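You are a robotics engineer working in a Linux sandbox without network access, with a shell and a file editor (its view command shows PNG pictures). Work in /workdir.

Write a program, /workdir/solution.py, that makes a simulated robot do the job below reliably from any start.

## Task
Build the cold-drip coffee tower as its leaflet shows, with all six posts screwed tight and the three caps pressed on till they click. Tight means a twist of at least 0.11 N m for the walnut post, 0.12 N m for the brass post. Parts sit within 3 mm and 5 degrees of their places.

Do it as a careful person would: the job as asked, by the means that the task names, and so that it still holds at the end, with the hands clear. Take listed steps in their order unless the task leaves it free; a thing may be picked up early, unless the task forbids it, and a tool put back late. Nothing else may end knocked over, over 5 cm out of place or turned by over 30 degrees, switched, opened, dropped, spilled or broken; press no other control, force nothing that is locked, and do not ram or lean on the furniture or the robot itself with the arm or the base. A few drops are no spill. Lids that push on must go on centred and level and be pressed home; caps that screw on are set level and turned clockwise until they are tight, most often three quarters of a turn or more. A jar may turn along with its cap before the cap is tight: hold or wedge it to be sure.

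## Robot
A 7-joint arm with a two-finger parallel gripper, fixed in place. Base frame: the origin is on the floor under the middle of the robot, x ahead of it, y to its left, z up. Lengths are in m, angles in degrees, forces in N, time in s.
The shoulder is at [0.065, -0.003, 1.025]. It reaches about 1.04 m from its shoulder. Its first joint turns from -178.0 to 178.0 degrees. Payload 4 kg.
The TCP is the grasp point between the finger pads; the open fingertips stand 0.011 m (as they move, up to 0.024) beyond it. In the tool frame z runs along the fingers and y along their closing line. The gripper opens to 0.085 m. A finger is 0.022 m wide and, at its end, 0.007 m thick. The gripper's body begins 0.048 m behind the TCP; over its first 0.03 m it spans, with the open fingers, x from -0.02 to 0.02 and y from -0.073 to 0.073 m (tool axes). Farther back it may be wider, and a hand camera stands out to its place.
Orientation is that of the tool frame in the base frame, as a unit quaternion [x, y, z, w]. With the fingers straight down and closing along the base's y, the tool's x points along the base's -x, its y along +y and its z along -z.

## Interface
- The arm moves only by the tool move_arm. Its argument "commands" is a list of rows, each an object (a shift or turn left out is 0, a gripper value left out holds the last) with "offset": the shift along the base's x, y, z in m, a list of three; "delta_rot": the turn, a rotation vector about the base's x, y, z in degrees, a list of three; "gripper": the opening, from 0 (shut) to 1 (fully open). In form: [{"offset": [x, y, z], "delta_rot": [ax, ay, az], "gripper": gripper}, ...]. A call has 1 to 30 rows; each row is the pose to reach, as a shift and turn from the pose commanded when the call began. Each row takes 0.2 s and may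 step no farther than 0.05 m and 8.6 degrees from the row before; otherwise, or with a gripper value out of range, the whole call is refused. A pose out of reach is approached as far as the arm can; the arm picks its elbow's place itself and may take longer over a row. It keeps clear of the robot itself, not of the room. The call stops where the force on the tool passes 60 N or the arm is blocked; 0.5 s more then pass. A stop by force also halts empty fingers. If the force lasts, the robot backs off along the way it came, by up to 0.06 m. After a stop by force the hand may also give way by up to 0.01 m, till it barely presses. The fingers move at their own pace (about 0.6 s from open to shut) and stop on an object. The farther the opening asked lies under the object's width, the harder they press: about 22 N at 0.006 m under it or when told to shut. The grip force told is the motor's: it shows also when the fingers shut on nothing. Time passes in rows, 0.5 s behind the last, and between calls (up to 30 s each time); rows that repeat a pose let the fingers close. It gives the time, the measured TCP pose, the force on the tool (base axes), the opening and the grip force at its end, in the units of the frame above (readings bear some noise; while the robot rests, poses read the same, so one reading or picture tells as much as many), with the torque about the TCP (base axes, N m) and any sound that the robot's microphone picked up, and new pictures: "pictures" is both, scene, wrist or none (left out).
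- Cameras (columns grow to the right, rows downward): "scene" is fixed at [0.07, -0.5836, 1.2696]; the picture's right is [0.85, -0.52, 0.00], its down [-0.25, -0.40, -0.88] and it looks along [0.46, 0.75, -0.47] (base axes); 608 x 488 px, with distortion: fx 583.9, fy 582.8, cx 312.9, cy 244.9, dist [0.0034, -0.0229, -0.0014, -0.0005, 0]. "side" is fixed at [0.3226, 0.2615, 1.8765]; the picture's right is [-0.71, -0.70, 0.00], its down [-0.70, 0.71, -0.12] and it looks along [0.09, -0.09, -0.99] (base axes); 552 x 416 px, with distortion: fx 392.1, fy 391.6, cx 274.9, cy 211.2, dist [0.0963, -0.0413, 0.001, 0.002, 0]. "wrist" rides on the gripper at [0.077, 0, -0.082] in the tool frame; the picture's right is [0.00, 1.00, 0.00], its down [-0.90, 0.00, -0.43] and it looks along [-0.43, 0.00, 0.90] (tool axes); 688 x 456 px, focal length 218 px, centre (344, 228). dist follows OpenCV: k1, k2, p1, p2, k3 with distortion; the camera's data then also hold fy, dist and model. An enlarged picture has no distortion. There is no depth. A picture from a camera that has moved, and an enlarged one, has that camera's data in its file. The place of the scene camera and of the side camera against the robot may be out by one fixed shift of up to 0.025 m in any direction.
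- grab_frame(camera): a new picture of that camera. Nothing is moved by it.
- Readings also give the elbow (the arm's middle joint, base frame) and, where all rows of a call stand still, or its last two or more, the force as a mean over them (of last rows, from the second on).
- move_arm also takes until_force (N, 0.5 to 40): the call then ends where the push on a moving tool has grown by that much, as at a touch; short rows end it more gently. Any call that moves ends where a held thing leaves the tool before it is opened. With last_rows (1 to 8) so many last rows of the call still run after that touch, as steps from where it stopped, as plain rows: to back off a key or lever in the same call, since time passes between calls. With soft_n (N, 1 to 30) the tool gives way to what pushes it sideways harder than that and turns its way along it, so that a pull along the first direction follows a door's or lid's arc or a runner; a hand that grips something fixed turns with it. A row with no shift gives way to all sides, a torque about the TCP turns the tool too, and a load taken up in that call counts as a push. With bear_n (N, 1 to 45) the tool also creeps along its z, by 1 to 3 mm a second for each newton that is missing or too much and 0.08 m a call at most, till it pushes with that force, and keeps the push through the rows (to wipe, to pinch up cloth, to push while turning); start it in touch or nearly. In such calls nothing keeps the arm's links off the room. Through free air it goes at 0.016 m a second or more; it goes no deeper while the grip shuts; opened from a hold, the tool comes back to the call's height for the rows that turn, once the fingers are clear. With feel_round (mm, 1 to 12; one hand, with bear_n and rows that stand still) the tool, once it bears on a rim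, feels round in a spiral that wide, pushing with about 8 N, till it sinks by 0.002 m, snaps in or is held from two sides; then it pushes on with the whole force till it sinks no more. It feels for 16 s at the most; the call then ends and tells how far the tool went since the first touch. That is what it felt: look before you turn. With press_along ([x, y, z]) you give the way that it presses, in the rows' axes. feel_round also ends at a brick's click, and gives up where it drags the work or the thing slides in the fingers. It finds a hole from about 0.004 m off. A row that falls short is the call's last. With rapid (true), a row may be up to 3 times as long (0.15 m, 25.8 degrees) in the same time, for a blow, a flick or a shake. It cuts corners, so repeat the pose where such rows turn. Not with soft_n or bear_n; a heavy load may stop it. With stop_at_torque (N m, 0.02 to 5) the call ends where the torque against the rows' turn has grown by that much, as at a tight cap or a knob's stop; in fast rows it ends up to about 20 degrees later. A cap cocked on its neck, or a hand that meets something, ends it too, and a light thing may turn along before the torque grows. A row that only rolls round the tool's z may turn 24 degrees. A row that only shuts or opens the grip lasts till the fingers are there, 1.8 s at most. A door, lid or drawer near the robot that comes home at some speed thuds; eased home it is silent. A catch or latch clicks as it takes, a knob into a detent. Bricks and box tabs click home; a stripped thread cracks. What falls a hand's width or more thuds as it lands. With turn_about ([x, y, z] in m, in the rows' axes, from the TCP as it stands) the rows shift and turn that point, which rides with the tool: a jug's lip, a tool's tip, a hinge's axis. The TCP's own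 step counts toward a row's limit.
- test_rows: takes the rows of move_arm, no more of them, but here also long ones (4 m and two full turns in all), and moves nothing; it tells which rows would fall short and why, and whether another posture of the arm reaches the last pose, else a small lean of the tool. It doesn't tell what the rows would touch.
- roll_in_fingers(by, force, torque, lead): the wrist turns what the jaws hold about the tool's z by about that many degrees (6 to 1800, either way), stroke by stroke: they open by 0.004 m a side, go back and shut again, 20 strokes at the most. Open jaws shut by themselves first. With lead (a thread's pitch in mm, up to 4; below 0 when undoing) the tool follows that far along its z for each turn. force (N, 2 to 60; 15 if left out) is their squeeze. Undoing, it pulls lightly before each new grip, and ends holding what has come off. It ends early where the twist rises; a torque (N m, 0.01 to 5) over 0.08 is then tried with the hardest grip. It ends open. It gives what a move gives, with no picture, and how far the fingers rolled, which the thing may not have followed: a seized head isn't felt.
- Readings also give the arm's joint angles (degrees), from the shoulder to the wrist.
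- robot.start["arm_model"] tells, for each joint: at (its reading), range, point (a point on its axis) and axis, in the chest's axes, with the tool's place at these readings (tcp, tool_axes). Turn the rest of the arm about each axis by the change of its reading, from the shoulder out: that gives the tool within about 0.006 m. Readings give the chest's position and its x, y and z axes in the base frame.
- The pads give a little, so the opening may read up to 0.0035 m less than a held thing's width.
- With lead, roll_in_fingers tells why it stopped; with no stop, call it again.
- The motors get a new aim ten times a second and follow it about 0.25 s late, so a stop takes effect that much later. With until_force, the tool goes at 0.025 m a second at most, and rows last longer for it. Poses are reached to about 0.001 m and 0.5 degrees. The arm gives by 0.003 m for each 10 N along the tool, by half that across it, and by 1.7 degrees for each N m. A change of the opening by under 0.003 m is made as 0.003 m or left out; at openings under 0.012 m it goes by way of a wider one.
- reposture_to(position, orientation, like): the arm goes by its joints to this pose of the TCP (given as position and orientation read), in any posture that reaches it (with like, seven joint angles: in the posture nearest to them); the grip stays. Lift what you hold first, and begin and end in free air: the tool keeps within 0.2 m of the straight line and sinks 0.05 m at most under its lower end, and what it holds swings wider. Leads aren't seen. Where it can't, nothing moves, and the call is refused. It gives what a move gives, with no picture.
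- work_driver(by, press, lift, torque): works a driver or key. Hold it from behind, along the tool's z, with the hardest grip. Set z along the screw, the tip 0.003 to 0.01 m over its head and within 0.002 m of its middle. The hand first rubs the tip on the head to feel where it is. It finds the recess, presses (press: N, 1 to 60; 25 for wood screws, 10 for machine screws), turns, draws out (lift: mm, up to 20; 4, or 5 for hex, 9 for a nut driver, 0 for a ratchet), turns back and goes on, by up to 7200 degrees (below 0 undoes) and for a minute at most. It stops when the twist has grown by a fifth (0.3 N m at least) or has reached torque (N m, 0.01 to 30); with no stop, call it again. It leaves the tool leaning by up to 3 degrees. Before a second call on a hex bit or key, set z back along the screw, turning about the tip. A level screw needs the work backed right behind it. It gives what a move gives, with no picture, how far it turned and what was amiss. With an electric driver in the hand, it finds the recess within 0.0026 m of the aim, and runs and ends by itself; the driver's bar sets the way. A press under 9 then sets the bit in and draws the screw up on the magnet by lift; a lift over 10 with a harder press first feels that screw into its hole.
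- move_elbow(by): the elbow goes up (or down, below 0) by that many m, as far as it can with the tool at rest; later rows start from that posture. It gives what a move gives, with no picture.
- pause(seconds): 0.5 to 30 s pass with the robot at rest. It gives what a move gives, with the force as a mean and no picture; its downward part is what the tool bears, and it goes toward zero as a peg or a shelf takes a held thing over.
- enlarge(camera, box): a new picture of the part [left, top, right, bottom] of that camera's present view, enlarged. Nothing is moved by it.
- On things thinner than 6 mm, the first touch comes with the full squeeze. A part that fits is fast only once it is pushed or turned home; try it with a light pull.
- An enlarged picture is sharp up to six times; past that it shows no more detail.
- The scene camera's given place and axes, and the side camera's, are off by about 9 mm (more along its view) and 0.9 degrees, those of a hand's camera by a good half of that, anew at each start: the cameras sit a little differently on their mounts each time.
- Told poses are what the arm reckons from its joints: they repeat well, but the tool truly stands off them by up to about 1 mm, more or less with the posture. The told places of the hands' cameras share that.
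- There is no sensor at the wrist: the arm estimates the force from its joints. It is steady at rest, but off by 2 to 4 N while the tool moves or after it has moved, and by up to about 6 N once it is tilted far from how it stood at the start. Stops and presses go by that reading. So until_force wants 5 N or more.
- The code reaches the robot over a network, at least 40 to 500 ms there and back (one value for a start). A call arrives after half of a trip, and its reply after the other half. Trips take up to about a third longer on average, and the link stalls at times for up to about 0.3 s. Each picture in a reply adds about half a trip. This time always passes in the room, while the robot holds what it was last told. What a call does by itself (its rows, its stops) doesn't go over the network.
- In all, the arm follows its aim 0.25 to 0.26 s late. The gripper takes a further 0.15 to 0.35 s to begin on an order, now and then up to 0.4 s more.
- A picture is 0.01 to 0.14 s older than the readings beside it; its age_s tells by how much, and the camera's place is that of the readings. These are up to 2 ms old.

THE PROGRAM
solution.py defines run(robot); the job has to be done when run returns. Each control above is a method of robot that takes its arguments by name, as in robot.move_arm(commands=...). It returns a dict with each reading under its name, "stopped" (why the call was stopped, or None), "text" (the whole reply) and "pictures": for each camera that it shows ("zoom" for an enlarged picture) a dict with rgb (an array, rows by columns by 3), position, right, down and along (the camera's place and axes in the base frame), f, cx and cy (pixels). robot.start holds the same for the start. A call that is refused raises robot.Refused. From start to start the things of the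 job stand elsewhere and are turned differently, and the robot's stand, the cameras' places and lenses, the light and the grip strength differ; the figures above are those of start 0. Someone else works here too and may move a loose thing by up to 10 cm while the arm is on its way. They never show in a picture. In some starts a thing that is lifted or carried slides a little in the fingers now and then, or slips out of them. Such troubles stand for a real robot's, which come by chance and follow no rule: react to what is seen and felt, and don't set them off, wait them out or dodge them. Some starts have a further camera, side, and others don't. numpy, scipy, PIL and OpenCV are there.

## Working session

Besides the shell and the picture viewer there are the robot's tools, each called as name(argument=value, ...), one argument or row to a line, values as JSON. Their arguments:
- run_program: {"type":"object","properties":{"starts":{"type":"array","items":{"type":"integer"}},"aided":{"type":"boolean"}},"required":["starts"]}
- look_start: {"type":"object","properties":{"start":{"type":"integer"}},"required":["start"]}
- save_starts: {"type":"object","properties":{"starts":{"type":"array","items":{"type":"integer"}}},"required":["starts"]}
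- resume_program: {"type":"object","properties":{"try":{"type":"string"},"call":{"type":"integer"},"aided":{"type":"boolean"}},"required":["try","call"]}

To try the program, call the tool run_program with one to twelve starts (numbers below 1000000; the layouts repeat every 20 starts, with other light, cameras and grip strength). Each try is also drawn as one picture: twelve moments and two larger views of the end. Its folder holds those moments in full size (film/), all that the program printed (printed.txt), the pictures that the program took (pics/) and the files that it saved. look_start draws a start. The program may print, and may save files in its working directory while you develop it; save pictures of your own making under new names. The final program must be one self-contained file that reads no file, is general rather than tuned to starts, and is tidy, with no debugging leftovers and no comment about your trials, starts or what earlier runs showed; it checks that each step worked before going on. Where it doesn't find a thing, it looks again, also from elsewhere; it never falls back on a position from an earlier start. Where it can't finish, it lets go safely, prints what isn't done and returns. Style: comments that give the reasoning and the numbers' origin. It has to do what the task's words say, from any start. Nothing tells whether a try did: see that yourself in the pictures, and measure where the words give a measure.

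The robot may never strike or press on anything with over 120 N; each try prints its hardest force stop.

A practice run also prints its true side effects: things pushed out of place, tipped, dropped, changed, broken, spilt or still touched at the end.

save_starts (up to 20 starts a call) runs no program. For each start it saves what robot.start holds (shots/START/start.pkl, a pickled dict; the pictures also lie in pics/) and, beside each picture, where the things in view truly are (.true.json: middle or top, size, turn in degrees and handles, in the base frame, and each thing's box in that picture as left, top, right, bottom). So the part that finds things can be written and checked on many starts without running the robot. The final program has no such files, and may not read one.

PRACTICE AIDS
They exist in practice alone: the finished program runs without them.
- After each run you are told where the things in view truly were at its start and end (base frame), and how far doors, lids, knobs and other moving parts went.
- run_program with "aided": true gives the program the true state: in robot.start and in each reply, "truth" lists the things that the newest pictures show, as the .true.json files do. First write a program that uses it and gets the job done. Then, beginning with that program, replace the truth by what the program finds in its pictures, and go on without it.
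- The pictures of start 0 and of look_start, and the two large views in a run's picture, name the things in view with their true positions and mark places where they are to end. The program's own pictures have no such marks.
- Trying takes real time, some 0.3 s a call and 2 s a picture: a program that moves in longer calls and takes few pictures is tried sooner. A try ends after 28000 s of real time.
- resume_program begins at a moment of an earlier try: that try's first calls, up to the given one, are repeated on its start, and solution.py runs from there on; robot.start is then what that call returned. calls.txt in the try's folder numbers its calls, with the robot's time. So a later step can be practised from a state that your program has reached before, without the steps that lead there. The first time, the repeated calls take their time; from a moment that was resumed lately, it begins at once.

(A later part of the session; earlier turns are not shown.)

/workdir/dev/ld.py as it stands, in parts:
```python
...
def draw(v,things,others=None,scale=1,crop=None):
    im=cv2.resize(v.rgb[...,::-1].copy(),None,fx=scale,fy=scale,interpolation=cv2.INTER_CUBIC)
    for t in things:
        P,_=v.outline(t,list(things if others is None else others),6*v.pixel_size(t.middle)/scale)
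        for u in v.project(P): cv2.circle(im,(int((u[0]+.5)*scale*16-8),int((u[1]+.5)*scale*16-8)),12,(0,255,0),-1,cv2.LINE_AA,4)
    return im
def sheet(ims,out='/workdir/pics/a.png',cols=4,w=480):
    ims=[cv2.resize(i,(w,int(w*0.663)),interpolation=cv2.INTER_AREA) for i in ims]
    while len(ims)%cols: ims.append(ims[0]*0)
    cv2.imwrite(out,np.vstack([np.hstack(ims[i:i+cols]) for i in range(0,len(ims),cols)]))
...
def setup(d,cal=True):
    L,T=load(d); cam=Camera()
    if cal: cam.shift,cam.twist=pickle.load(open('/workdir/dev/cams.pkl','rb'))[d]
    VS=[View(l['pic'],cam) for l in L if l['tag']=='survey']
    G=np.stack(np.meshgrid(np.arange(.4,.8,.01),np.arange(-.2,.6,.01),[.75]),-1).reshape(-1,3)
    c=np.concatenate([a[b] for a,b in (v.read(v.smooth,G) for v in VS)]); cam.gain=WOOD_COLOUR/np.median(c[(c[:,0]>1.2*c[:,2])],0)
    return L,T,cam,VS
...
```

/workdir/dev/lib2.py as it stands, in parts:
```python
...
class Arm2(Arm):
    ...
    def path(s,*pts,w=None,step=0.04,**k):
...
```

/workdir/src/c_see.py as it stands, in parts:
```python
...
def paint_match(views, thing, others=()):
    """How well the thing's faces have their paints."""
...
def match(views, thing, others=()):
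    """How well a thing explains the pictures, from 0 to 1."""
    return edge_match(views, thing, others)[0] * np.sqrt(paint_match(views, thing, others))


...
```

```bash
cd /workdir && cat src/d_arm.py; cat dev/ld.py
```

```text
# ---------------------------------------------------------------------------- the arm

# From the robot's arm model: the shoulder, the lengths from shoulder to elbow, wrist and TCP, and
# the reach to the wrist with the elbow still bent by 20 degrees.
SHOULDER = np.array([0.06, 0.0, 1.025])
UPPER_ARM, FOREARM, HAND = 0.4208, 0.3143, 0.3095
REACH = 0.724
FULL_OPENING = 0.085


class Dropped(Trouble):
    """The held thing has left the fingers."""


def fingertip(opening):
    """How far the fingertips stand beyond the TCP: they swing on links of 57 mm."""
    return 0.011 + 0.057 * (np.sqrt(1 - ((opening / 2 - 0.0051) / 0.057) ** 2) - 0.755)


def forearm_axes(wrist):
    """The forearm's axes with the elbow up; z points to the wrist and y is level."""
    way = wrist - SHOULDER
    span = np.clip(norm(way), 0.2, UPPER_ARM + FOREARM)
    droop = np.arccos(np.clip((span ** 2 + FOREARM ** 2 - UPPER_ARM ** 2) / (2 * span * FOREARM), -1, 1))
    from_upright = np.degrees(np.arctan2(norm(way[:2]), way[2]) + droop)
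    return turn(UP * heading_of(way)) @ turn([0, from_upright, 0])


class Pose:
    """A pose of the tool."""

    def __init__(self, tcp, axes):
        self.tcp, self.axes = np.array(tcp, float), np.array(axes)

    @classmethod
    def pointing(cls, tcp, heading, lean=0):
        """Fingers down with the camera towards the heading; they lean that way by `lean`."""
        return cls(tcp, turn(UP * heading) @ turn([0, -lean, 0]) @ np.diag([1, -1, -1]))

    @classmethod
    def of_posture(cls, posture):
        bend = Rotation.from_euler("ZYZ", posture[3:] + [0, 0, 180], degrees=True).as_matrix()
        axes = forearm_axes(posture[:3]) @ bend
        return cls(posture[:3] + HAND * axes[:, 2], axes)

    @property
    def way(self):
        return self.axes[:, 2]

    @property
    def wrist(self):
        return self.tcp - HAND * self.way

    def posture(self):
        """The wrist's place and its three joint angles, each 0 in the middle of its range."""
        m = forearm_axes(self.wrist).T @ self.axes
        angles = np.arctan2([m[1, 2], norm(m[:2, 2]), -m[2, 1]], [m[0, 2], m[2, 2], m[2, 0]])
        return np.r_[self.wrist, np.degrees(angles)]

    def reachable(self):
        """The wrist's joints end at 178, 120 and 175 degrees, and it is singular when straight."""
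        if not 0.3 < norm(self.wrist - SHOULDER) <= REACH:
            return False
        swivel, bend, roll = self.posture()[3:]
        return abs(swivel) < 110 and 15 < bend < 113 and abs(roll) < 155

    def within_reach(self):
        """The pose, leaning outwards as little as it takes to be reached."""
        pose, side = self, np.cross(unit((self.tcp - SHOULDER) * FLAT), UP)
        for lean in range(1, 60):
            if norm(pose.wrist - SHOULDER) <= REACH:
                break
            pose = Pose(self.tcp, turn(side * lean) @ self.axes)
        return pose

    def shifted(self, shift):
        return Pose(self.tcp + shift, self.axes)

    def turned(self, rotation, about):
        return Pose(about + turn(rotation) @ (self.tcp - about), turn(rotation) @ self.axes)

    def local(self, points):
        return (points - self.tcp) @ self.axes

    def holding(self, thing):
        """The thing in the tool's frame."""
        return Thing(thing.shape, self.local(thing.foot), self.axes.T @ thing.axes)

    def carrying(self, held):
        """A thing, given in the tool's frame, in the room."""
        return Thing(held.shape, self.tcp + self.axes @ held.foot, self.axes @ held.axes)

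    @classmethod
    def putting(cls, held, goal):
        """The pose that brings a thing, given in the tool's frame, to the goal."""
        axes = goal.axes @ held.axes.T
        return cls(goal.foot - axes @ held.foot, axes)


@functools.cache
def hand_boxes(opening):
    """Middles and half sizes of boxes that hold the hand, the two pads first.  They were measured
    in pictures of the hand, in mm along the tool's axes."""
    h, t = opening / 2 / MM, fingertip(opening) / MM
    finger = [(-11, 11, h, h + 6.5, t - 38, t), (-8, 8, h, h + 13.5, t - 42, t - 6),
              (-20, 20, h, h + 31, t - 62, t - 38), (-17, 17, h + 10, h / 2 + 52, -68, t - 58)]
    boxes = [box for x0, x1, y0, y1, z0, z1 in finger
             for box in ((x0, x1, y0, y1, z0, z1), (x0, x1, -y1, -y0, z0, z1))]
    boxes += [(-20, 20, -30, 30, -62, -50), (-20, 20, -69, 69, -102, -62),      # palm, knuckles
              (-56, 38, -22, 22, -150, -83), (-30, 30, -38, 38, -150, -100),    # body
              (38, 80, -45, 45, -185, -130), (58, 100, -24, 24, -130, -78)]     # cameras
    boxes = np.reshape(boxes, (-1, 3, 2)) * MM
    return boxes.mean(2), np.diff(boxes)[..., 0] / 2


class Hand:
    """The hand at a pose, as something that hides things and must not touch them."""

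    def __init__(self, pose, opening):
        self.pose = pose
        self.middles, self.halves = hand_boxes(round(opening, 3))

    def hides(self, points, eye):
        start = self.pose.local(points)[:, None]
        ray = self.pose.local(eye) - start + 1e-9
        middles, halves = self.middles[:10], self.halves[:10]       # the rest is behind the camera
        ends = (middles - start) / ray + np.abs(halves / ray) * np.reshape([-1, 1], (2, 1, 1, 1))
        return (np.maximum(ends[0].max(-1), 0) < np.minimum(ends[1].min(-1), 1)).any(1)

    def gaps(self, points, floor):
        """How far the pads, and the rest of the hand and forearm, are from the points and the floor."""
        q = self.pose.local(points)
        q = q[(np.abs(q - [0.02, 0, -0.07]) < [0.11, 0.1, 0.14]).all(1)]
        boxes = norm(np.maximum(np.abs(q[:, None] - self.middles) - self.halves, 0)).min(0, initial=0.03)
        lowest = self.pose.tcp[2] + self.middles @ self.pose.axes[2] - self.halves @ np.abs(self.pose.axes[2])
        gaps = list(np.minimum(boxes, lowest - floor))
        wrist = self.pose.wrist
        for end in (self.pose.tcp - 0.15 * self.pose.way, wrist - FOREARM * forearm_axes(wrist)[:, 2]):
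            q = points[points[:, 2] > min(end[2], wrist[2]) - 0.08] - wrist
            q = q - np.clip(q @ (end - wrist) / norm(end - wrist) ** 2, 0, 1)[:, None] * (end - wrist)
            gaps.append(min(norm(q).min(initial=1), min(end[2], wrist[2]) - floor) - 0.048)
        return min(gaps[:2]), min(gaps[2:])


def straight(start, end, step=0.035):
    """Poses along a straight line, within a row's limits of 50 mm and 8.6 degrees."""
    rotation = turn_of(end.axes @ start.axes.T)
    count = int(max(norm(end.tcp - start.tcp) / step, norm(rotation) / 6)) + 1
    return [Pose(start.tcp + (end.tcp - start.tcp) * share, turn(rotation * share) @ start.axes)
            for share in np.arange(1, count + 1) / count]


def sweep(first, last):
    """Poses between two postures.  All are within reach and range if the two ends are."""
    for count in itertools.count(int(np.abs(last - first)[3:].max() / 10) + 1):
        poses = [Pose.of_posture(posture) for posture in np.linspace(first, last, count + 1)]
        if all(norm(b.tcp - a.tcp) < 0.04 and norm(turn_of(b.axes @ a.axes.T)) < 8.2
               for a, b in zip(poses, poses[1:])):
            return poses[1:]


class Arm:
    """The robot's controls, with the pose that was last commanded, from which all rows count."""

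    def __init__(self, robot):
        self.robot, self.state = robot, robot.start
        self.aim, self.readings = self.pose, 1
        self.wide = robot.start["pictures"]["wrist"]
        self.lens = self.pose.local(self.wide["position"])
        self.lens_axes = np.array([self.wide[k] for k in ("right", "down", "along")]) @ self.pose.axes

    @property
    def pose(self):
        return Pose(self.state["position"], Rotation.from_quat(self.state["orientation"]).as_matrix())

    @property
    def opening(self):
        return self.state["width"]

    def call(self, control, **arguments):
        """Use a control; the result tells why it stopped, if it did."""
        try:
            self.state = getattr(self.robot, control)(**arguments)
        except self.robot.Refused as refusal:
            raise Trouble(f"{control} was refused: {refusal}") from None
        stopped = self.state["stopped"]
        if stopped or control != "move_arm":
            self.aim, self.readings = self.pose, 0
        if stopped and "left the tool" in stopped:
            raise Dropped("the part slipped out of the fingers")
        return stopped

    def follow(self, poses, opening=None, **options):
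        """Go through the poses; the result tells why the arm stopped short, if it did."""
        for first in range(0, len(poses), 30):
            batch = poses[first:first + 30]
            rows = [{"offset": (pose.tcp - self.aim.tcp).tolist(),
                     "delta_rot": turn_of(pose.axes @ self.aim.axes.T).tolist()} for pose in batch]
            if opening is not None:
                rows[0]["gripper"] = float(np.clip(opening / FULL_OPENING, 0, 1))
            self.aim = batch[-1]
            stopped = self.call("move_arm", commands=rows, **options)
            if stopped:
                return stopped
        return None

    def glide(self, poses, opening=None):
        """Go through poses in free air.  The arm comes to rest up to 0.5 mm off its command, by
        chance, so the mean of the misses since the last stop tells the command itself."""
        stopped = self.follow(poses, opening)
        if stopped:
            raise Trouble(f"the arm was stopped on its way: {stopped}")
        miss, twist = self.pose.tcp - self.aim.tcp, turn_of(self.pose.axes @ self.aim.axes.T)
        self.readings = 1 if norm(miss) > 3 * MM else min(self.readings + 1, 6)
        self.aim = Pose(self.aim.tcp + miss / self.readings, turn(twist / self.readings) @ self.aim.axes)

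    def go(self, pose, opening=None):
        self.glide(straight(self.aim, pose), opening)

    def grip(self, opening):
        self.follow([self.aim], opening)

    def touch(self, pose, force, step=3 * MM):
        """Go straight to the pose, but only till something pushes back; tells whether it did."""
        return bool(self.follow(straight(self.aim, pose, step), until_force=force))

    def posture(self, pose):
        """The posture of a pose near the present one; the last joint's reading settles the roll."""
        posture = pose.posture()
        roll = -self.state["joint angles"][6]
        posture[5] = roll + wrap(posture[5] - roll)
        return posture

    def reposture(self, pose):
        """Go to a pose by the joints, with the elbow up."""
        wrist, (swivel, bend, roll) = pose.wrist, pose.posture()[3:]
        elbow = wrist - FOREARM * forearm_axes(wrist)[:, 2]
        joints = [heading_of(wrist - SHOULDER), angle_between(UP, elbow - SHOULDER), 0,
                  angle_between(elbow - SHOULDER, wrist - elbow), -swivel, bend, -roll]
        if self.call("reposture_to", position=pose.tcp.tolist(), like=[float(j) for j in joints],
                     orientation=Rotation.from_matrix(pose.axes).as_quat().tolist()):
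            raise Trouble("the arm was stopped while it changed its posture")

    def picture(self, box, camera):
        reply = self.robot.enlarge(camera="wrist", box=[int(edge) for edge in box])
        return View(reply["pictures"]["zoom"], camera, Hand(self.pose, self.opening))

    def close_up(self, points, camera):
        """A picture enlarged as far as it still holds the points, six times at most."""
        q = (self.pose.local(points) - self.lens) @ self.lens_axes.T
        size = np.array(self.wide["rgb"].shape[1::-1])
        pixels = [self.wide["cx"], self.wide["cy"]] + self.wide["f"] * q[:, :2] / np.maximum(q[:, 2:], 0.02)
        low, high = np.clip([pixels.min(0), pixels.max(0)], 0, size)
        half = size / 2 * np.clip(((high - low + 24) / size).max(), 1 / 6, 1)
        centre = np.clip((low + high) / 2, half, size - half)
        return self.picture(np.r_[centre - half, centre + half], camera)

import sys,pickle,glob,time,os
import numpy as np
np.set_printoptions(suppress=True,linewidth=170,precision=2)
for f in sorted(glob.glob('/workdir/src/[a-y]_*.py')): exec(compile(open(f).read(),f,'exec'))
NAMES={'tower base':BASE,'ring shelf':SHELF,'blue-banded beaker':BEAKER,'beaker lid':LID,'steel filter cup':CUP,'drip screen':SCREEN,'amber water jar':JAR,'jar lid':JAR_LID,'walnut post':WALNUT_POST,'brass post':BRASS_POST,'post cap':CAP}
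def truth_things(T):
    out=[]
    for t in T:
        s=NAMES[t['name']]; th=Thing(s,t['centre'][:2]+[t['foot_top_z'][0]]); th.ttilt=t['tilt']; th.centre=np.array(t['centre']); out.append(th)
    return out
def load(d):
    L=pickle.load(open(d+'/log.pkl','rb'))
    if os.path.exists(d+'/truth.pkl'): T=pickle.load(open(d+'/truth.pkl','rb'))
    else:
        import json; T=json.load(open(f"/workdir/shots/{int(d.split('start')[-1])%20}/pics/000_scene.true.json"))['things']
    return L,truth_things(T)
def draw(v,things,others=None,scale=1,crop=None):
    im=cv2.resize(v.rgb[...,::-1].copy(),None,fx=scale,fy=scale,interpolation=cv2.INTER_CUBIC)
    for t in things:
        P,_=v.outline(t,list(things if others is None else others),6*v.pixel_size(t.middle)/scale)
        for u in v.project(P): cv2.circle(im,(int((u[0]+.5)*scale*16-8),int((u[1]+.5)*scale*16-8)),12,(0,255,0),-1,cv2.LINE_AA,4)
    return im
def sheet(ims,out='/workdir/pics/a.png',cols=4,w=480):
    ims=[cv2.resize(i,(w,int(w*0.663)),interpolation=cv2.INTER_AREA) for i in ims]
    while len(ims)%cols: ims.append(ims[0]*0)
    cv2.imwrite(out,np.vstack([np.hstack(ims[i:i+cols]) for i in range(0,len(ims),cols)]))
def lab(im,t):
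    im=np.ascontiguousarray(im); cv2.putText(im,t,(5,25),0,0.8,(0,255,255),2); return im
def setup(d,cal=True):
    L,T=load(d); cam=Camera()
    if cal: cam.shift,cam.twist=pickle.load(open('/workdir/dev/cams.pkl','rb'))[d]
    VS=[View(l['pic'],cam) for l in L if l['tag']=='survey']
    G=np.stack(np.meshgrid(np.arange(.4,.8,.01),np.arange(-.2,.6,.01),[.75]),-1).reshape(-1,3)
    c=np.concatenate([a[b] for a,b in (v.read(v.smooth,G) for v in VS)]); cam.gain=WOOD_COLOUR/np.median(c[(c[:,0]>1.2*c[:,2])],0)
    return L,T,cam,VS
def grid(step,zs,x=(.32,.9),y=(-.36,.76)): return np.stack(np.meshgrid(np.arange(*x,step),np.arange(*y,step),zs),-1).reshape(-1,3)
SH={s.name:s for s in NAMES.values()}
def found(d): return [Thing(SH[n],f,a) for n,f,a in pickle.load(open(d+'/found.pkl','rb'))]
def crop(v,t,K,r=40,sc=4):
    u=(v.project(t.middle)*sc).astype(int); im=np.pad(draw(v,[t],K,sc),((r*sc*3,)*2,(r*sc*3,)*2,(0,0))); u=u+r*sc*3
    return im[u[1]-r*sc:u[1]+r*sc,u[0]-int(r*sc*1.5):u[0]+int(r*sc*1.5)]
```

View /workdir/start0/pics/000_scene.png

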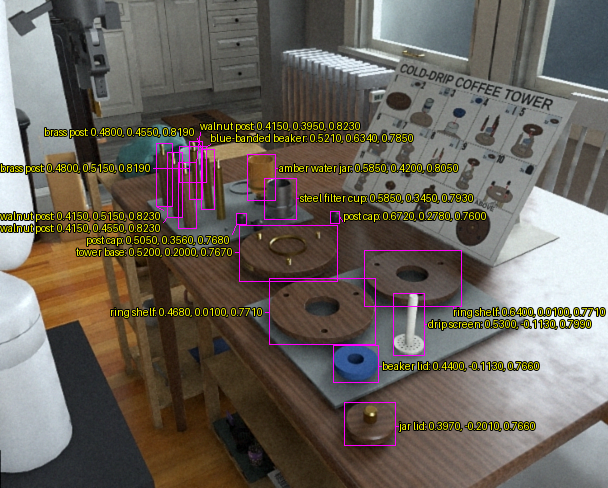

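View /workdir/start0/pics/000_side.png

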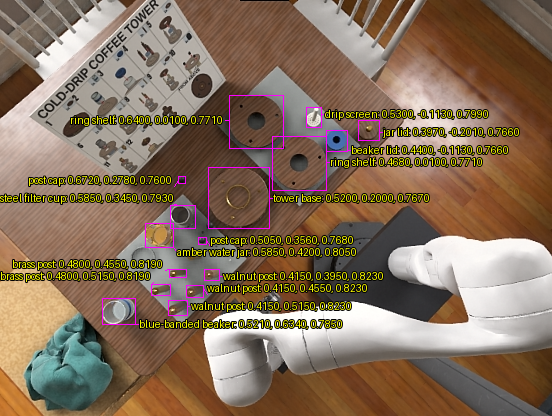

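```bash
cd /workdir && cat dev/t5.py dev/t1.py; cat dev/mech007.py; ls runs dev pics | head -150
```

```text
from ld import *
print({s.name:s.resting_tilts() for s in NAMES.values()}) if len(sys.argv)<2 else 0
for d in sorted(glob.glob('/workdir/runs/008_*'))[slice(*map(int,sys.argv[1:] or [0,2]))]:
    L,T,cam,VS=setup(d); K=[]; out=[]; t0=time.time()
    for sh,n in ((BASE,1),(SHELF,2),(JAR,1),(BEAKER,1),(LID,1),(CUP,1),(SCREEN,1),(JAR_LID,1),(WALNUT_POST,3),(BRASS_POST,3),(CAP,3)):
        t1=time.time()
        F=search(VS,sh,n+1,grid(.004,.75+np.array([0,.008,.016])),K); s=''
        for sc,t in F:
            e=min(((t.middle-u.centre)*1e3 for u in T if u.shape is sh),key=norm)
            s+=f' {sc:.2f}'+(f'({norm(e):.0f},{t.tilt:.0f}°)' if norm(e)<15 else '?')
        K+=[t for _,t in F[:n]]; out.append(sh.name[:6]+s)
    print(d[-2:],round(time.time()-t0),' | '.join(out),flush=True)
    pickle.dump([(t.shape.name,t.foot,t.axes) for t in K],open(d+'/found.pkl','wb'))
from ld import *
CAM={}
for d in sorted(glob.glob('/workdir/runs/00[78]_*')):
    L,T=load(d); cam=Camera(); t0=time.time()
    V=[View(l['pic'],cam) for l in L if l['tag']=='cal']
    S=min((t for t in T if t.shape is SHELF),key=lambda t:t.foot[0]); s=S.shifted()
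    fit(V,{s:freedom(5,0,5)},T[:0],start=6,calibrate=True)
    c1=np.r_[cam.shift*1e3,np.radians(turn_of(cam.twist))*1e3]
    VS=[View(l['pic'],cam) for l in L if l['tag']=='survey']
    fit(V+VS,{s:freedom(5,0,5)},[t for t in T if t is not S],start=1,calibrate=True)
    c2=np.r_[cam.shift*1e3,np.radians(turn_of(cam.twist))*1e3]
    print(d[-11:],c1,c2-c1,(s.foot-S.foot)*1e3,turn_of(s.axes)[2].round(2),np.round([edge_match([v],s)[0] for v in V],2),round(time.time()-t0,1))
    CAM[d]=(cam.shift,cam.twist)
pickle.dump(CAM,open('/workdir/dev/cams.pkl','wb'))
import sys,os,traceback; sys.path.insert(0,'/workdir/dev')
from lib2 import *
def run(robot):
    a=Arm2(robot); SC.update(robot.start['pictures'])
    try: job(a,robot)
    except Exception: traceback.print_exc(file=sys.stdout)
    pickle.dump(a.log,open('log.pkl','wb'))
def job(a,robot):
    T=robot.start['truth']; T=T['things'] if isinstance(T,dict) else T
    o=np.array([0.0004,0.0003,0])
    def foot(t): return np.array(t['centre'][:2]+[t['foot_top_z'][0]])+o
    get=lambda n:[foot(t) for t in T if t['name']==n]
    B=get('tower base')[0]+Z*0.022
    rel=lambda x,y,z:np.array([B[0]+x/1e3,B[1]+y/1e3,z])
    survey(a,rel(-52,-190,0.776))
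    def pick(name,P,gz,wd,wo,H,tilt=None,spin=0,off=np.zeros(3),R=None,sq=0.008,mid=0.03,rad=0.06):
        g=P+off+Z*(gz+tip(wd))
        R=reach(g+Z*0.015,ori(P,spin,tilt or 0) if R is None else R)
        pre=g-R[:,2]*0.06 if not name.endswith('post') else g+Z*0.06
        top=max(H,pre[2],a.cp[2])
        a.path(([*a.cp[:2],top],a.cR),([*pre[:2],top],R),(pre,R),w=wo); a.pic('pre '+name,P+Z*mid,rad)
        a.path((g,R),step=0.02); a.grip(wd-sq); a.show('grip '+name)
        a.path((g+Z*0.015,R),step=0.008); a.pic('lift '+name,P+Z*(mid+0.015),rad)
        return g-P,R,P
    def place(name,held,Q,H,clear,turn=None,mid=0.03,rad=0.06,extra=0.004):
        d,R,P=held; turn=az(Q)-az(P) if turn is None else turn; M=rot(Z*turn); R=M@R; g=Q+M@d
        top=H+d[2]
        a.path(([*a.cp[:2],top],a.cR),([*g[:2],max(top,g[2]+clear)],R),(g+Z*clear,R),step=0.035); a.show('hover '+name); a.pic('hover '+name,Q+Z*(mid+clear),rad)
        a.down(clear+extra); a.show('down '+name); print('    gap',round((a.p[2]-g[2])*1e3,1))
        return g
    def stud(k,z): return B+0.061*np.array([np.cos(np.radians(120*k)),np.sin(np.radians(120*k)),0])+Z*z
    def screw(wd,mode):
        c=a.cp.copy(); h=az(c)
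        if mode=='roll':
            a.call('roll_in_fingers',by=1500,lead=1.25,torque=0.15); a.sync(); a.show('roll')
        else:
            sw,h0=split(a.cR); cur=wrap(h0-h); done=0
            def turn(s0,s1,w,dz=0):
                n=int(np.ceil(abs(s1-s0)/23.5)); z0=c[2]; c[2]+=dz
                return [(np.array([c[0],c[1],z0+dz*i/n]),join(sw,h+s0+(s1-s0)*i/n),w) for i in range(1,n+1)]
            while done<890:
                s1=max(-130,cur-(890-done)); a.run(turn(cur,s1,None,(s1-cur)/360*0.00125)); done+=cur-s1; cur=s1; a.show('turn')
                a.grip(wd+0.012); a.run(turn(cur,130,None)); cur=130; a.grip(wd-0.008); a.show('back')
            if mode=='mix':
                a.call('roll_in_fingers',by=720,lead=1.25,torque=0.15); a.sync(); a.show('roll')
            else:
                a.run(turn(130,110,None)); cur=110; m0=a.last['moment'][2]; L=[]
                while cur>-130:
                    a.run(turn(cur,cur-12,None,-0.00004)); cur-=12; L.append((cur,a.last['moment'][2]))
                    if abs(L[-1][1]-m0)>0.2: break
                print('steps',m0,L); a.show('stepped'); a.grip(wd+0.012)
    def probe(wd):
        a.grip(wd-0.008); L=[a.last['moment'][2]]
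        for i in range(5):
            a.run([(a.cp,rot(Z*-2)@a.cR,None)]); L.append(a.last['moment'][2])
            if abs(L[-1]-L[0])>0.25: break
        print('probe',L); a.grip(wd+0.012)
    def leave(w,up=0.06):
        a.grip(w); a.path((a.cp-a.cR[:,2]*up,a.cR))
    P=get('blue-banded beaker')[0]
    h=pick('beaker',P,0.038,0.058,0.08,0.99,rad=0.07); place('beaker',h,B,0.90,0.015); leave(0.075)
    h=pick('lid',rel(-80,-313,0.758),0.008,0.058,0.075,0.92,mid=0.01); place('lid',h,B+Z*0.0635,0.87,0.015,mid=0.01); leave(0.07)
    for k,y,mode in ((0,195,'steps'),(2,255,'mix'),(1,315,'roll')):
        h=pick('walnut post',rel(-105,y,0.758),0.08,0.024,0.04,0.96,mid=0.07,rad=0.07); place('walnut post',h,stud(k,0),0.91,0.02,mid=0.06,rad=0.06); screw(0.024,mode)
        if mode=='roll': probe(0.024)
        a.spic('screwed',stud(k,0.01),0.03); a.path((a.cp+Z*0.06,ori(a.cp)))
    def shelf(P,z,H):
        e=np.array([0.5,-0.866,0]); R=rot(Z*210)@DOWN
        h=pick('shelf',P,-0.005,0.053,0.068,H,off=e*0.0502,R=R,mid=0.01,rad=0.1); place('shelf',h,B+Z*z,B[2]+z+0.04,0.03,turn=0,mid=0.01,rad=0.1); a.spic('shelf',B+Z*z,0.08); leave(0.066)
    shelf(rel(-52,-190,0.766),0.108,0.97)
    h=pick('cup',rel(65,145,0.758),0.044,0.05,0.066,0.96,tilt=8); place('cup',h,B+Z*0.096,0.92,0.032); leave(0.064)
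    h=pick('screen',rel(10,-313,0.758),0.068,0.012,0.03,1.0,mid=0.04); place('screen',h,B+Z*0.099,0.96,0.078,mid=0.03); leave(0.02)
    for k,y,mode in ((0,195,'steps'),(2,255,'mix'),(1,315,'mix')):
        h=pick('brass post',rel(-40,y,0.758),0.077,0.018,0.034,1.06,mid=0.07,rad=0.07); place('brass post',h,stud(k,0.118),1.03 if k!=0 else 0.97,0.02,mid=0.06,rad=0.06); screw(0.018,mode)
        a.spic('screwed',stud(k,0.13),0.03); a.path((a.cp+Z*0.06,ori(a.cp)))
    shelf(rel(120,-190,0.766),0.223,1.08)
    a.spic('tower',B+Z*0.12,0.15)
    caps=sorted(get('post cap'),key=lambda c:-np.linalg.norm((c-B)[:2]))
    for k,P in zip((1,2),caps[:1]):
        e=(P-B)*[1,1,0]; e/=np.linalg.norm(e); hd=np.degrees(np.arctan2(e[1],e[0])); R=rot(Z*hd)@rot([0,12,0])@rot(Z*180)@DOWN
        h=pick('cap',P,0.004,0.019,0.032,1.08,R=R,mid=0.01,rad=0.03); a.path((a.cp+e*0.01+Z*0.05,a.cR))
        g=place('cap',h,stud(k,0.233),1.05,0.018,turn=az(B)-hd,mid=0.01,rad=0.035); a.spic('cap on',stud(k,0.24),0.03); leave(0.03,0.04)
        q=stud(k,0.233+0.02+tip(0)); a.path((q+Z*0.015,ori(q)),w=0); a.grip(0); a.down(0.02); a.show('cap touch'); print('    gap',round((a.p[2]-q[2])*1e3,1))
        for i in range(8):
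            a.run([(a.cp-Z*0.0015,a.cR,None)]); a.show('press'); print('    gap',round((a.p[2]-q[2])*1e3,1))
            if a.last['force'][2]>28: break
        a.path((q+Z*0.04,a.cR)); a.spic('cap pressed',stud(k,0.24),0.03)
    h=pick('jar',rel(65,220,0.758),0.069,0.05,0.066,1.08,tilt=15,mid=0.05,rad=0.07); a.spic('jar',rel(65,220,0.82),0.06); place('jar',h,B+Z*0.194,1.035,0.05,mid=0.05,rad=0.07); leave(0.064,0.04)
    h=pick('jar lid',get('jar lid')[0],0.019,0.016,0.032,1.12,mid=0.015,rad=0.045); place('jar lid',h,B+Z*0.282,1.075,0.015,mid=0.015,rad=0.045); leave(0.03,0.04)
    a.spic('tower',B+Z*0.15,0.18); a.show('end')
dev:
__pycache__
cal1.py
cal2.py
cams.pkl
corr0.npy
kin.py
ld.py
lg.py
lib0.py
lib1.py
lib2.py
mech007.py
mock0.py
mont.py
prof1.py
sh.py
t1.py
t2.py
t3.py
t4.py
t5.py
t6.py
t7.py
t8.py
vis0.py

pics:
a.png
b.png
m_scene0.png
m_scene1.png
m_side0.png
m_side1.png
m_wrist0.png
m_wrist1.png

runs:
002_start0
003_start0
004_start0
005_start0
006_start0
006_start1
006_start2
006_start3
006_start4
006_start5
007_start0
007_start14
007_start18
007_start5
008_start21
008_start22
008_start23
008_start26
008_start28
008_start30
008_start32
008_start33
008_start35
008_start36
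008_start37
008_start39
009_start0
```

```bash
cd /workdir/dev && sed -i 's/(WALNUT_POST,3),(BRASS_POST,3)/(BRASS_POST,3),(WALNUT_POST,3)/' t5.py && (python t5.py 0 6 > /tmp/a.txt & python t5.py 6 12 > /tmp/b.txt; wait; cat /tmp/a.txt /tmp/b.txt)
```

```text
21 33 base 0.58(4,1°) | shelf 0.66(2,0°) 0.64(1,0°) 0.16? | jar 0.47(1,0°) 0.07? | beaker 0.39(1,2°) 0.11? | beaker 0.72(1,2°) | filter 0.48(2,0°) 0.15? | drip s 0.72(0,1°) 0.18? | jar li 0.52(2,1°) | brass  0.63(1,0°) 0.62(1,0°) 0.60? 0.17? | walnut 0.48(1,1°) 0.48(2,0°) 0.46(1,0°) 0.12? | cap 0.79? 0.77(1,1°) 0.52(1,4°) 0.25?
22 24 base 0.58(5,1°) 0.09? | shelf 0.69(2,1°) 0.68(2,0°) 0.21? | jar 0.55(1,0°) | beaker 0.72(1,1°) 0.13? | beaker 0.77(1,1°) | filter 0.53(2,0°) 0.18? | drip s 0.71(2,1°) 0.24? | jar li 0.53(2,1°) 0.11? | brass  0.69? 0.68(1,0°) 0.65(1,1°) 0.16? | walnut 0.57(1,0°) 0.53(1,0°) 0.50(1,0°) 0.15? | cap 0.80? 0.71(1,1°) 0.53(1,1°) 0.28?
23 24 base 0.55(5,1°) | shelf 0.73(2,0°) 0.66(2,0°) 0.20? | jar 0.50(1,0°) 0.08? | beaker 0.59(1,2°) 0.07? | beaker 0.75(1,1°) | filter 0.55(2,0°) 0.16? | drip s 0.70(1,0°) 0.27? | jar li 0.55(2,0°) 0.01? | brass  0.63? 0.62(1,0°) 0.60(1,0°) 0.13? | walnut 0.57(1,0°) 0.57(2,0°) 0.56(2,0°) 0.16? | cap 0.76(1,1°) 0.73? 0.71(1,1°) 0.32?
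26 27 base 0.54(5,1°) | shelf 0.62(2,0°) 0.61(2,1°) 0.18? | jar 0.46(2,0°) 0.10? | beaker 0.55(2,1°) 0.11? | beaker 0.70(1,2°) | filter 0.44(2,0°) 0.14? | drip s 0.70(1,0°) 0.20? | jar li 0.49(2,1°) | brass  0.62(2,0°) 0.62? 0.62(2,0°) 0.14? | walnut 0.49(2,0°) 0.48(2,0°) 0.42(2,0°) 0.14? | cap 0.74(1,1°) 0.71? 0.60(5,1°) 0.25?
28 26 base 0.57(5,1°) | shelf 0.67(2,0°) 0.63(2,0°) 0.17? | jar 0.49(2,0°) | beaker 0.66(3,11°) 0.11? | beaker 0.76(3,1°) | filter 0.52(3,0°) 0.26? | drip s 0.63(2,0°) 0.18? | jar li 0.47(3,1°) 0.11? | brass  0.67(2,0°) 0.67(2,0°) 0.59? 0.15? | walnut 0.56(2,0°) 0.53(2,0°) 0.49(2,0°) 0.19? | cap 0.77? 0.77(3,3°) 0.56(2,2°) 0.26?
30 27 base 0.53(4,1°) | shelf 0.65(2,0°) 0.60(2,0°) 0.15? | jar 0.33(0,0°) | beaker 0.37(0,2°) 0.13? | beaker 0.68(2,1°) | filter 0.51(1,0°) 0.16? | drip s 0.33(1,0°) 0.15? | jar li 0.46(2,1°) 0.02? | brass  0.55(1,0°) 0.53(1,0°) 0.48? 0.13? | walnut 0.47(1,0°) 0.46(1,0°) 0.44(2,0°) 0.13? | cap 0.76(1,1°) 0.71? 0.55(1,3°) 0.26?
32 31 base 0.61(5,1°) | shelf 0.73(2,0°) 0.71(2,1°) 0.23? | jar 0.59(2,0°) | beaker 0.64(2,1°) 0.28? | beaker 0.84(2,1°) | filter 0.56(2,0°) 0.27? | drip s 0.74(1,0°) 0.25? | jar li 0.57(2,1°) 0.10? | brass  0.66(2,0°) 0.65(2,0°) 0.62? 0.18? | walnut 0.58(2,0°) 0.55(2,0°) 0.54(2,0°) 0.18? | cap 0.80? 0.71(2,2°) 0.42(1,5°) 0.26?
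33 27 base 0.49(5,1°) | shelf 0.61(2,1°) 0.57(2,0°) 0.15? | jar 0.40(2,0°) | beaker 0.09? 0.03? | beaker 0.66(1,1°) | filter 0.39(2,0°) 0.15? | drip s 0.58(2,1°) 0.16? | jar li 0.42(2,2°) 0.09? | brass  0.62(2,0°) 0.56(3,1°) 0.55? 0.20? | walnut 0.46(2,0°) 0.45(3,1°) 0.41(2,1°) 0.16? | cap 0.70? 0.68(3,1°) 0.41(1,3°) 0.35?
35 24 base 0.58(4,1°) | shelf 0.73(2,0°) 0.68(1,0°) 0.20? | jar 0.50(1,1°) 0.08? | beaker 0.66(1,1°) 0.15? | beaker 0.77(1,1°) | filter 0.57(1,1°) 0.15? | drip s 0.61(1,0°) 0.24? | jar li 0.52(2,0°) | brass  0.62? 0.60(1,0°) 0.59(1,0°) 0.15? | walnut 0.57(1,0°) 0.57(1,0°) 0.53(1,0°) 0.19? | cap 0.79? 0.79(1,1°) 0.67(1,2°) 0.25?
36 25 base 0.60(5,1°) | shelf 0.73(2,0°) 0.70(2,0°) 0.17? | jar 0.57(2,0°) | beaker 0.39(4,2°) 0.12? | beaker 0.76(2,2°) | filter 0.53(2,0°) 0.20? | drip s 0.74(1,1°) 0.22? | jar li 0.53(1,2°) 0.13? | brass  0.72(2,0°) 0.69(1,0°) 0.68? 0.22? | walnut 0.59(2,0°) 0.56(2,0°) 0.52(1,0°) 0.20? | cap 0.82? 0.80(1,1°) 0.55(2,1°) 0.23?
37 25 base 0.54(5,1°) | shelf 0.69(1,0°) 0.64(1,0°) 0.18? | jar 0.43(1,0°) | beaker 0.66(1,1°) 0.06? | beaker 0.74(1,1°) 0.10? | filter 0.52(1,1°) 0.16? | drip s 0.65(1,1°) 0.18? | jar li 0.42(4,10°) | brass  0.62? 0.60(1,0°) 0.56(1,0°) 0.15? | walnut 0.55(1,0°) 0.54(1,0°) 0.51(1,0°) 0.16? | cap 0.75(1,1°) 0.74? 0.50(1,1°) 0.24?
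39 30 base 0.60(5,1°) | shelf 0.70(1,0°) 0.68(2,1°) 0.21? | jar 0.53(0,0°) | beaker 0.65(0,7°) 0.10? | beaker 0.83(2,1°) | filter 0.55(2,0°) 0.26? | drip s 0.67(0,1°) 0.24? | jar li 0.50(1,1°) | brass  0.68(1,0°) 0.67(1,0°) 0.62? 0.23? | walnut 0.59(0,0°) 0.58(0,0°) 0.55(1,0°) 0.20? | cap 0.81? 0.79(1,1°) 0.56(1,2°) 0.30?
```

View /workdir/pics/m_scene0.png

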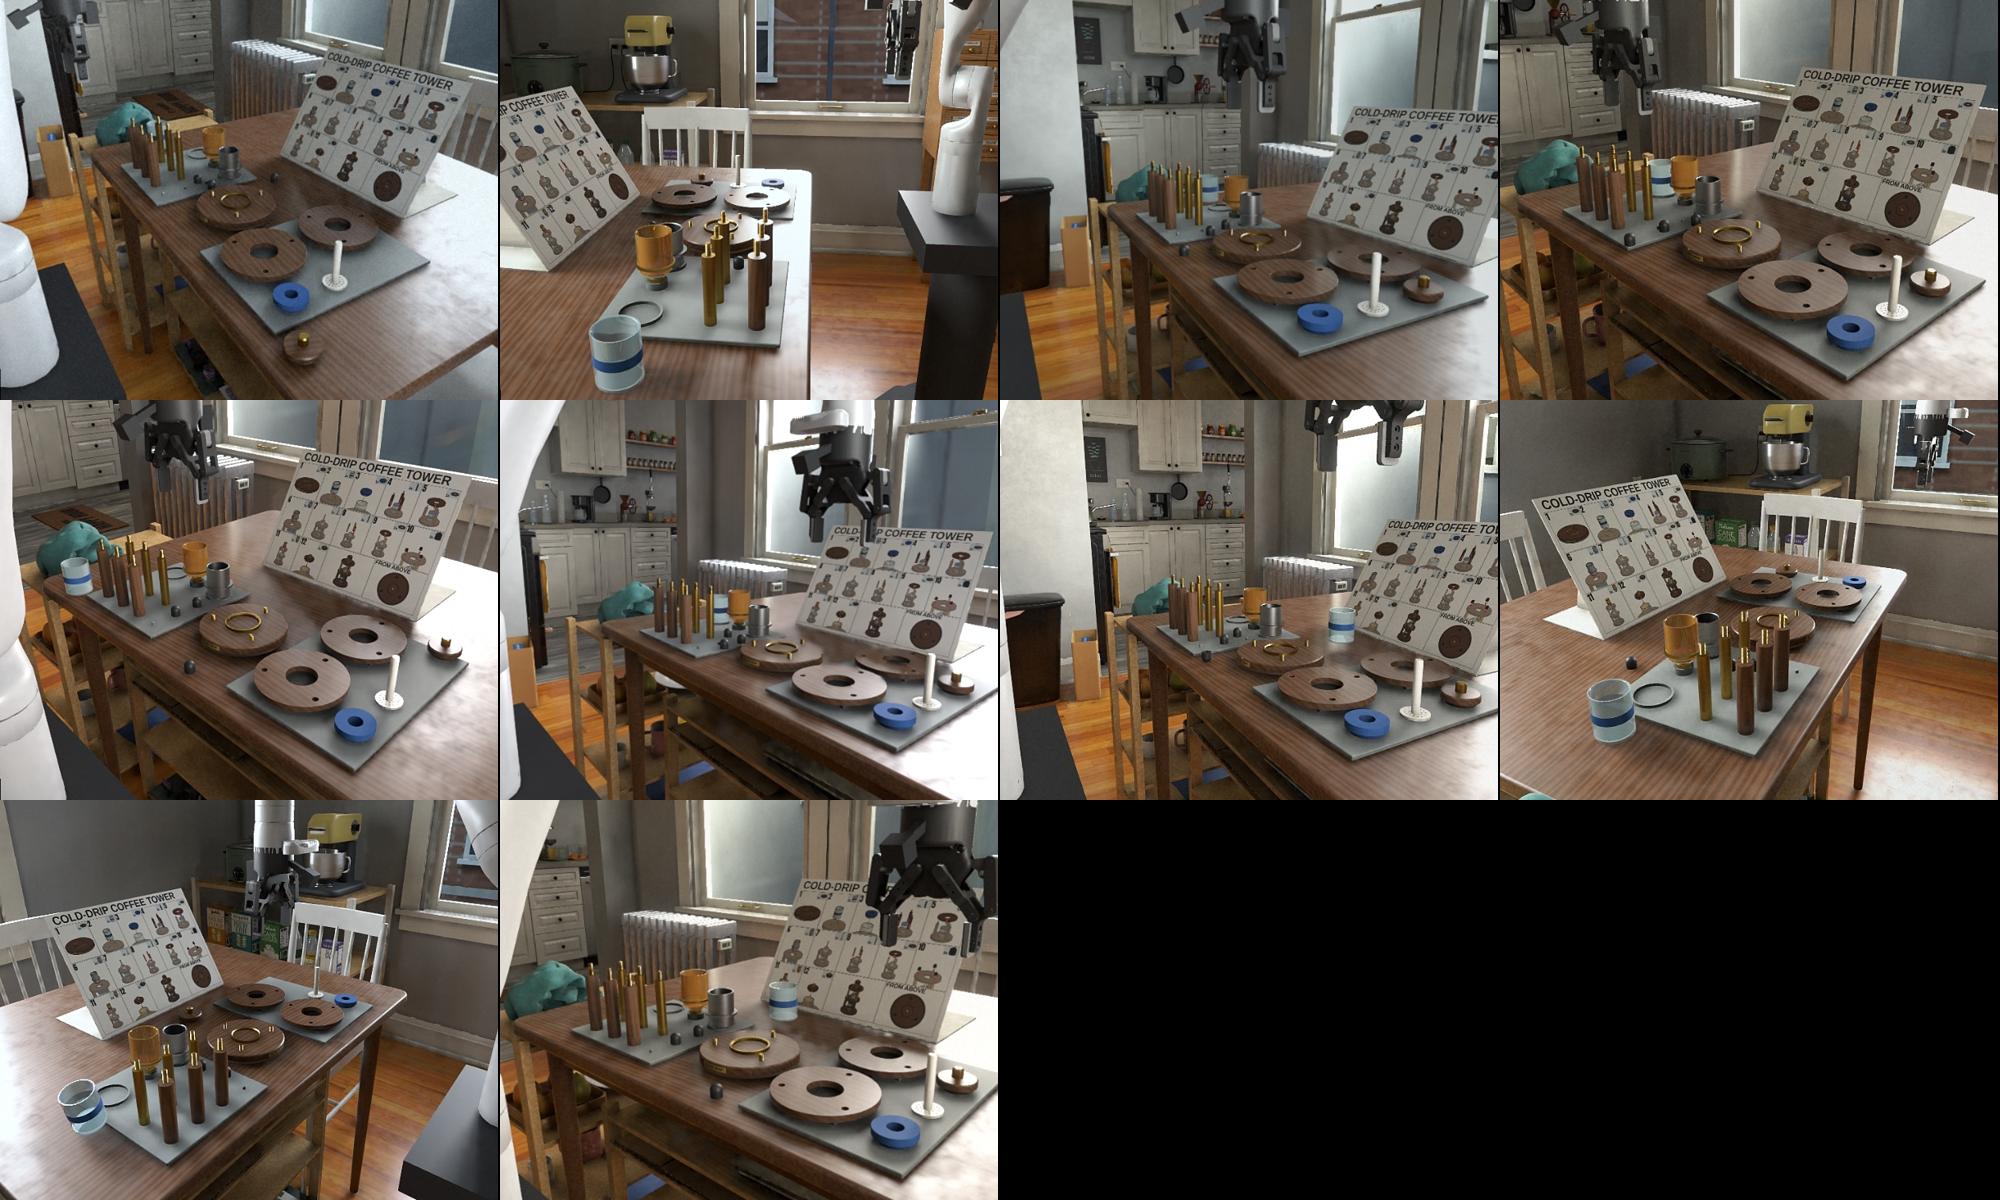

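```bash
cd /workdir/dev && cat > /tmp/q.py <<'E'
import sys; sys.path.insert(0,'/workdir/dev')
from ld import *
d='/workdir/runs/008_start33'
L,T,cam,VS=setup(d)
b=[t for t in T if t.shape is BEAKER][0]; print(b.foot)
print([round(match([v],b),2) for v in VS],[round(paint_match([v],b),2) for v in VS], cam.gain)
sheet([draw(v,[b]) for v in VS],cols=3,w=640)
E
python /tmp/q.py
```

```text
[0.62 0.66 0.75]
[np.float64(0.0), np.float64(0.19), np.float64(0.24), np.float64(0.0), np.float64(0.0), np.float64(0.0), np.float64(0.37)] [np.float64(0.0), np.float64(0.29), np.float64(0.77), np.float64(0.0), np.float64(0.0), np.float64(0.0), np.float64(0.76)] [1.05 0.98 0.96]
```

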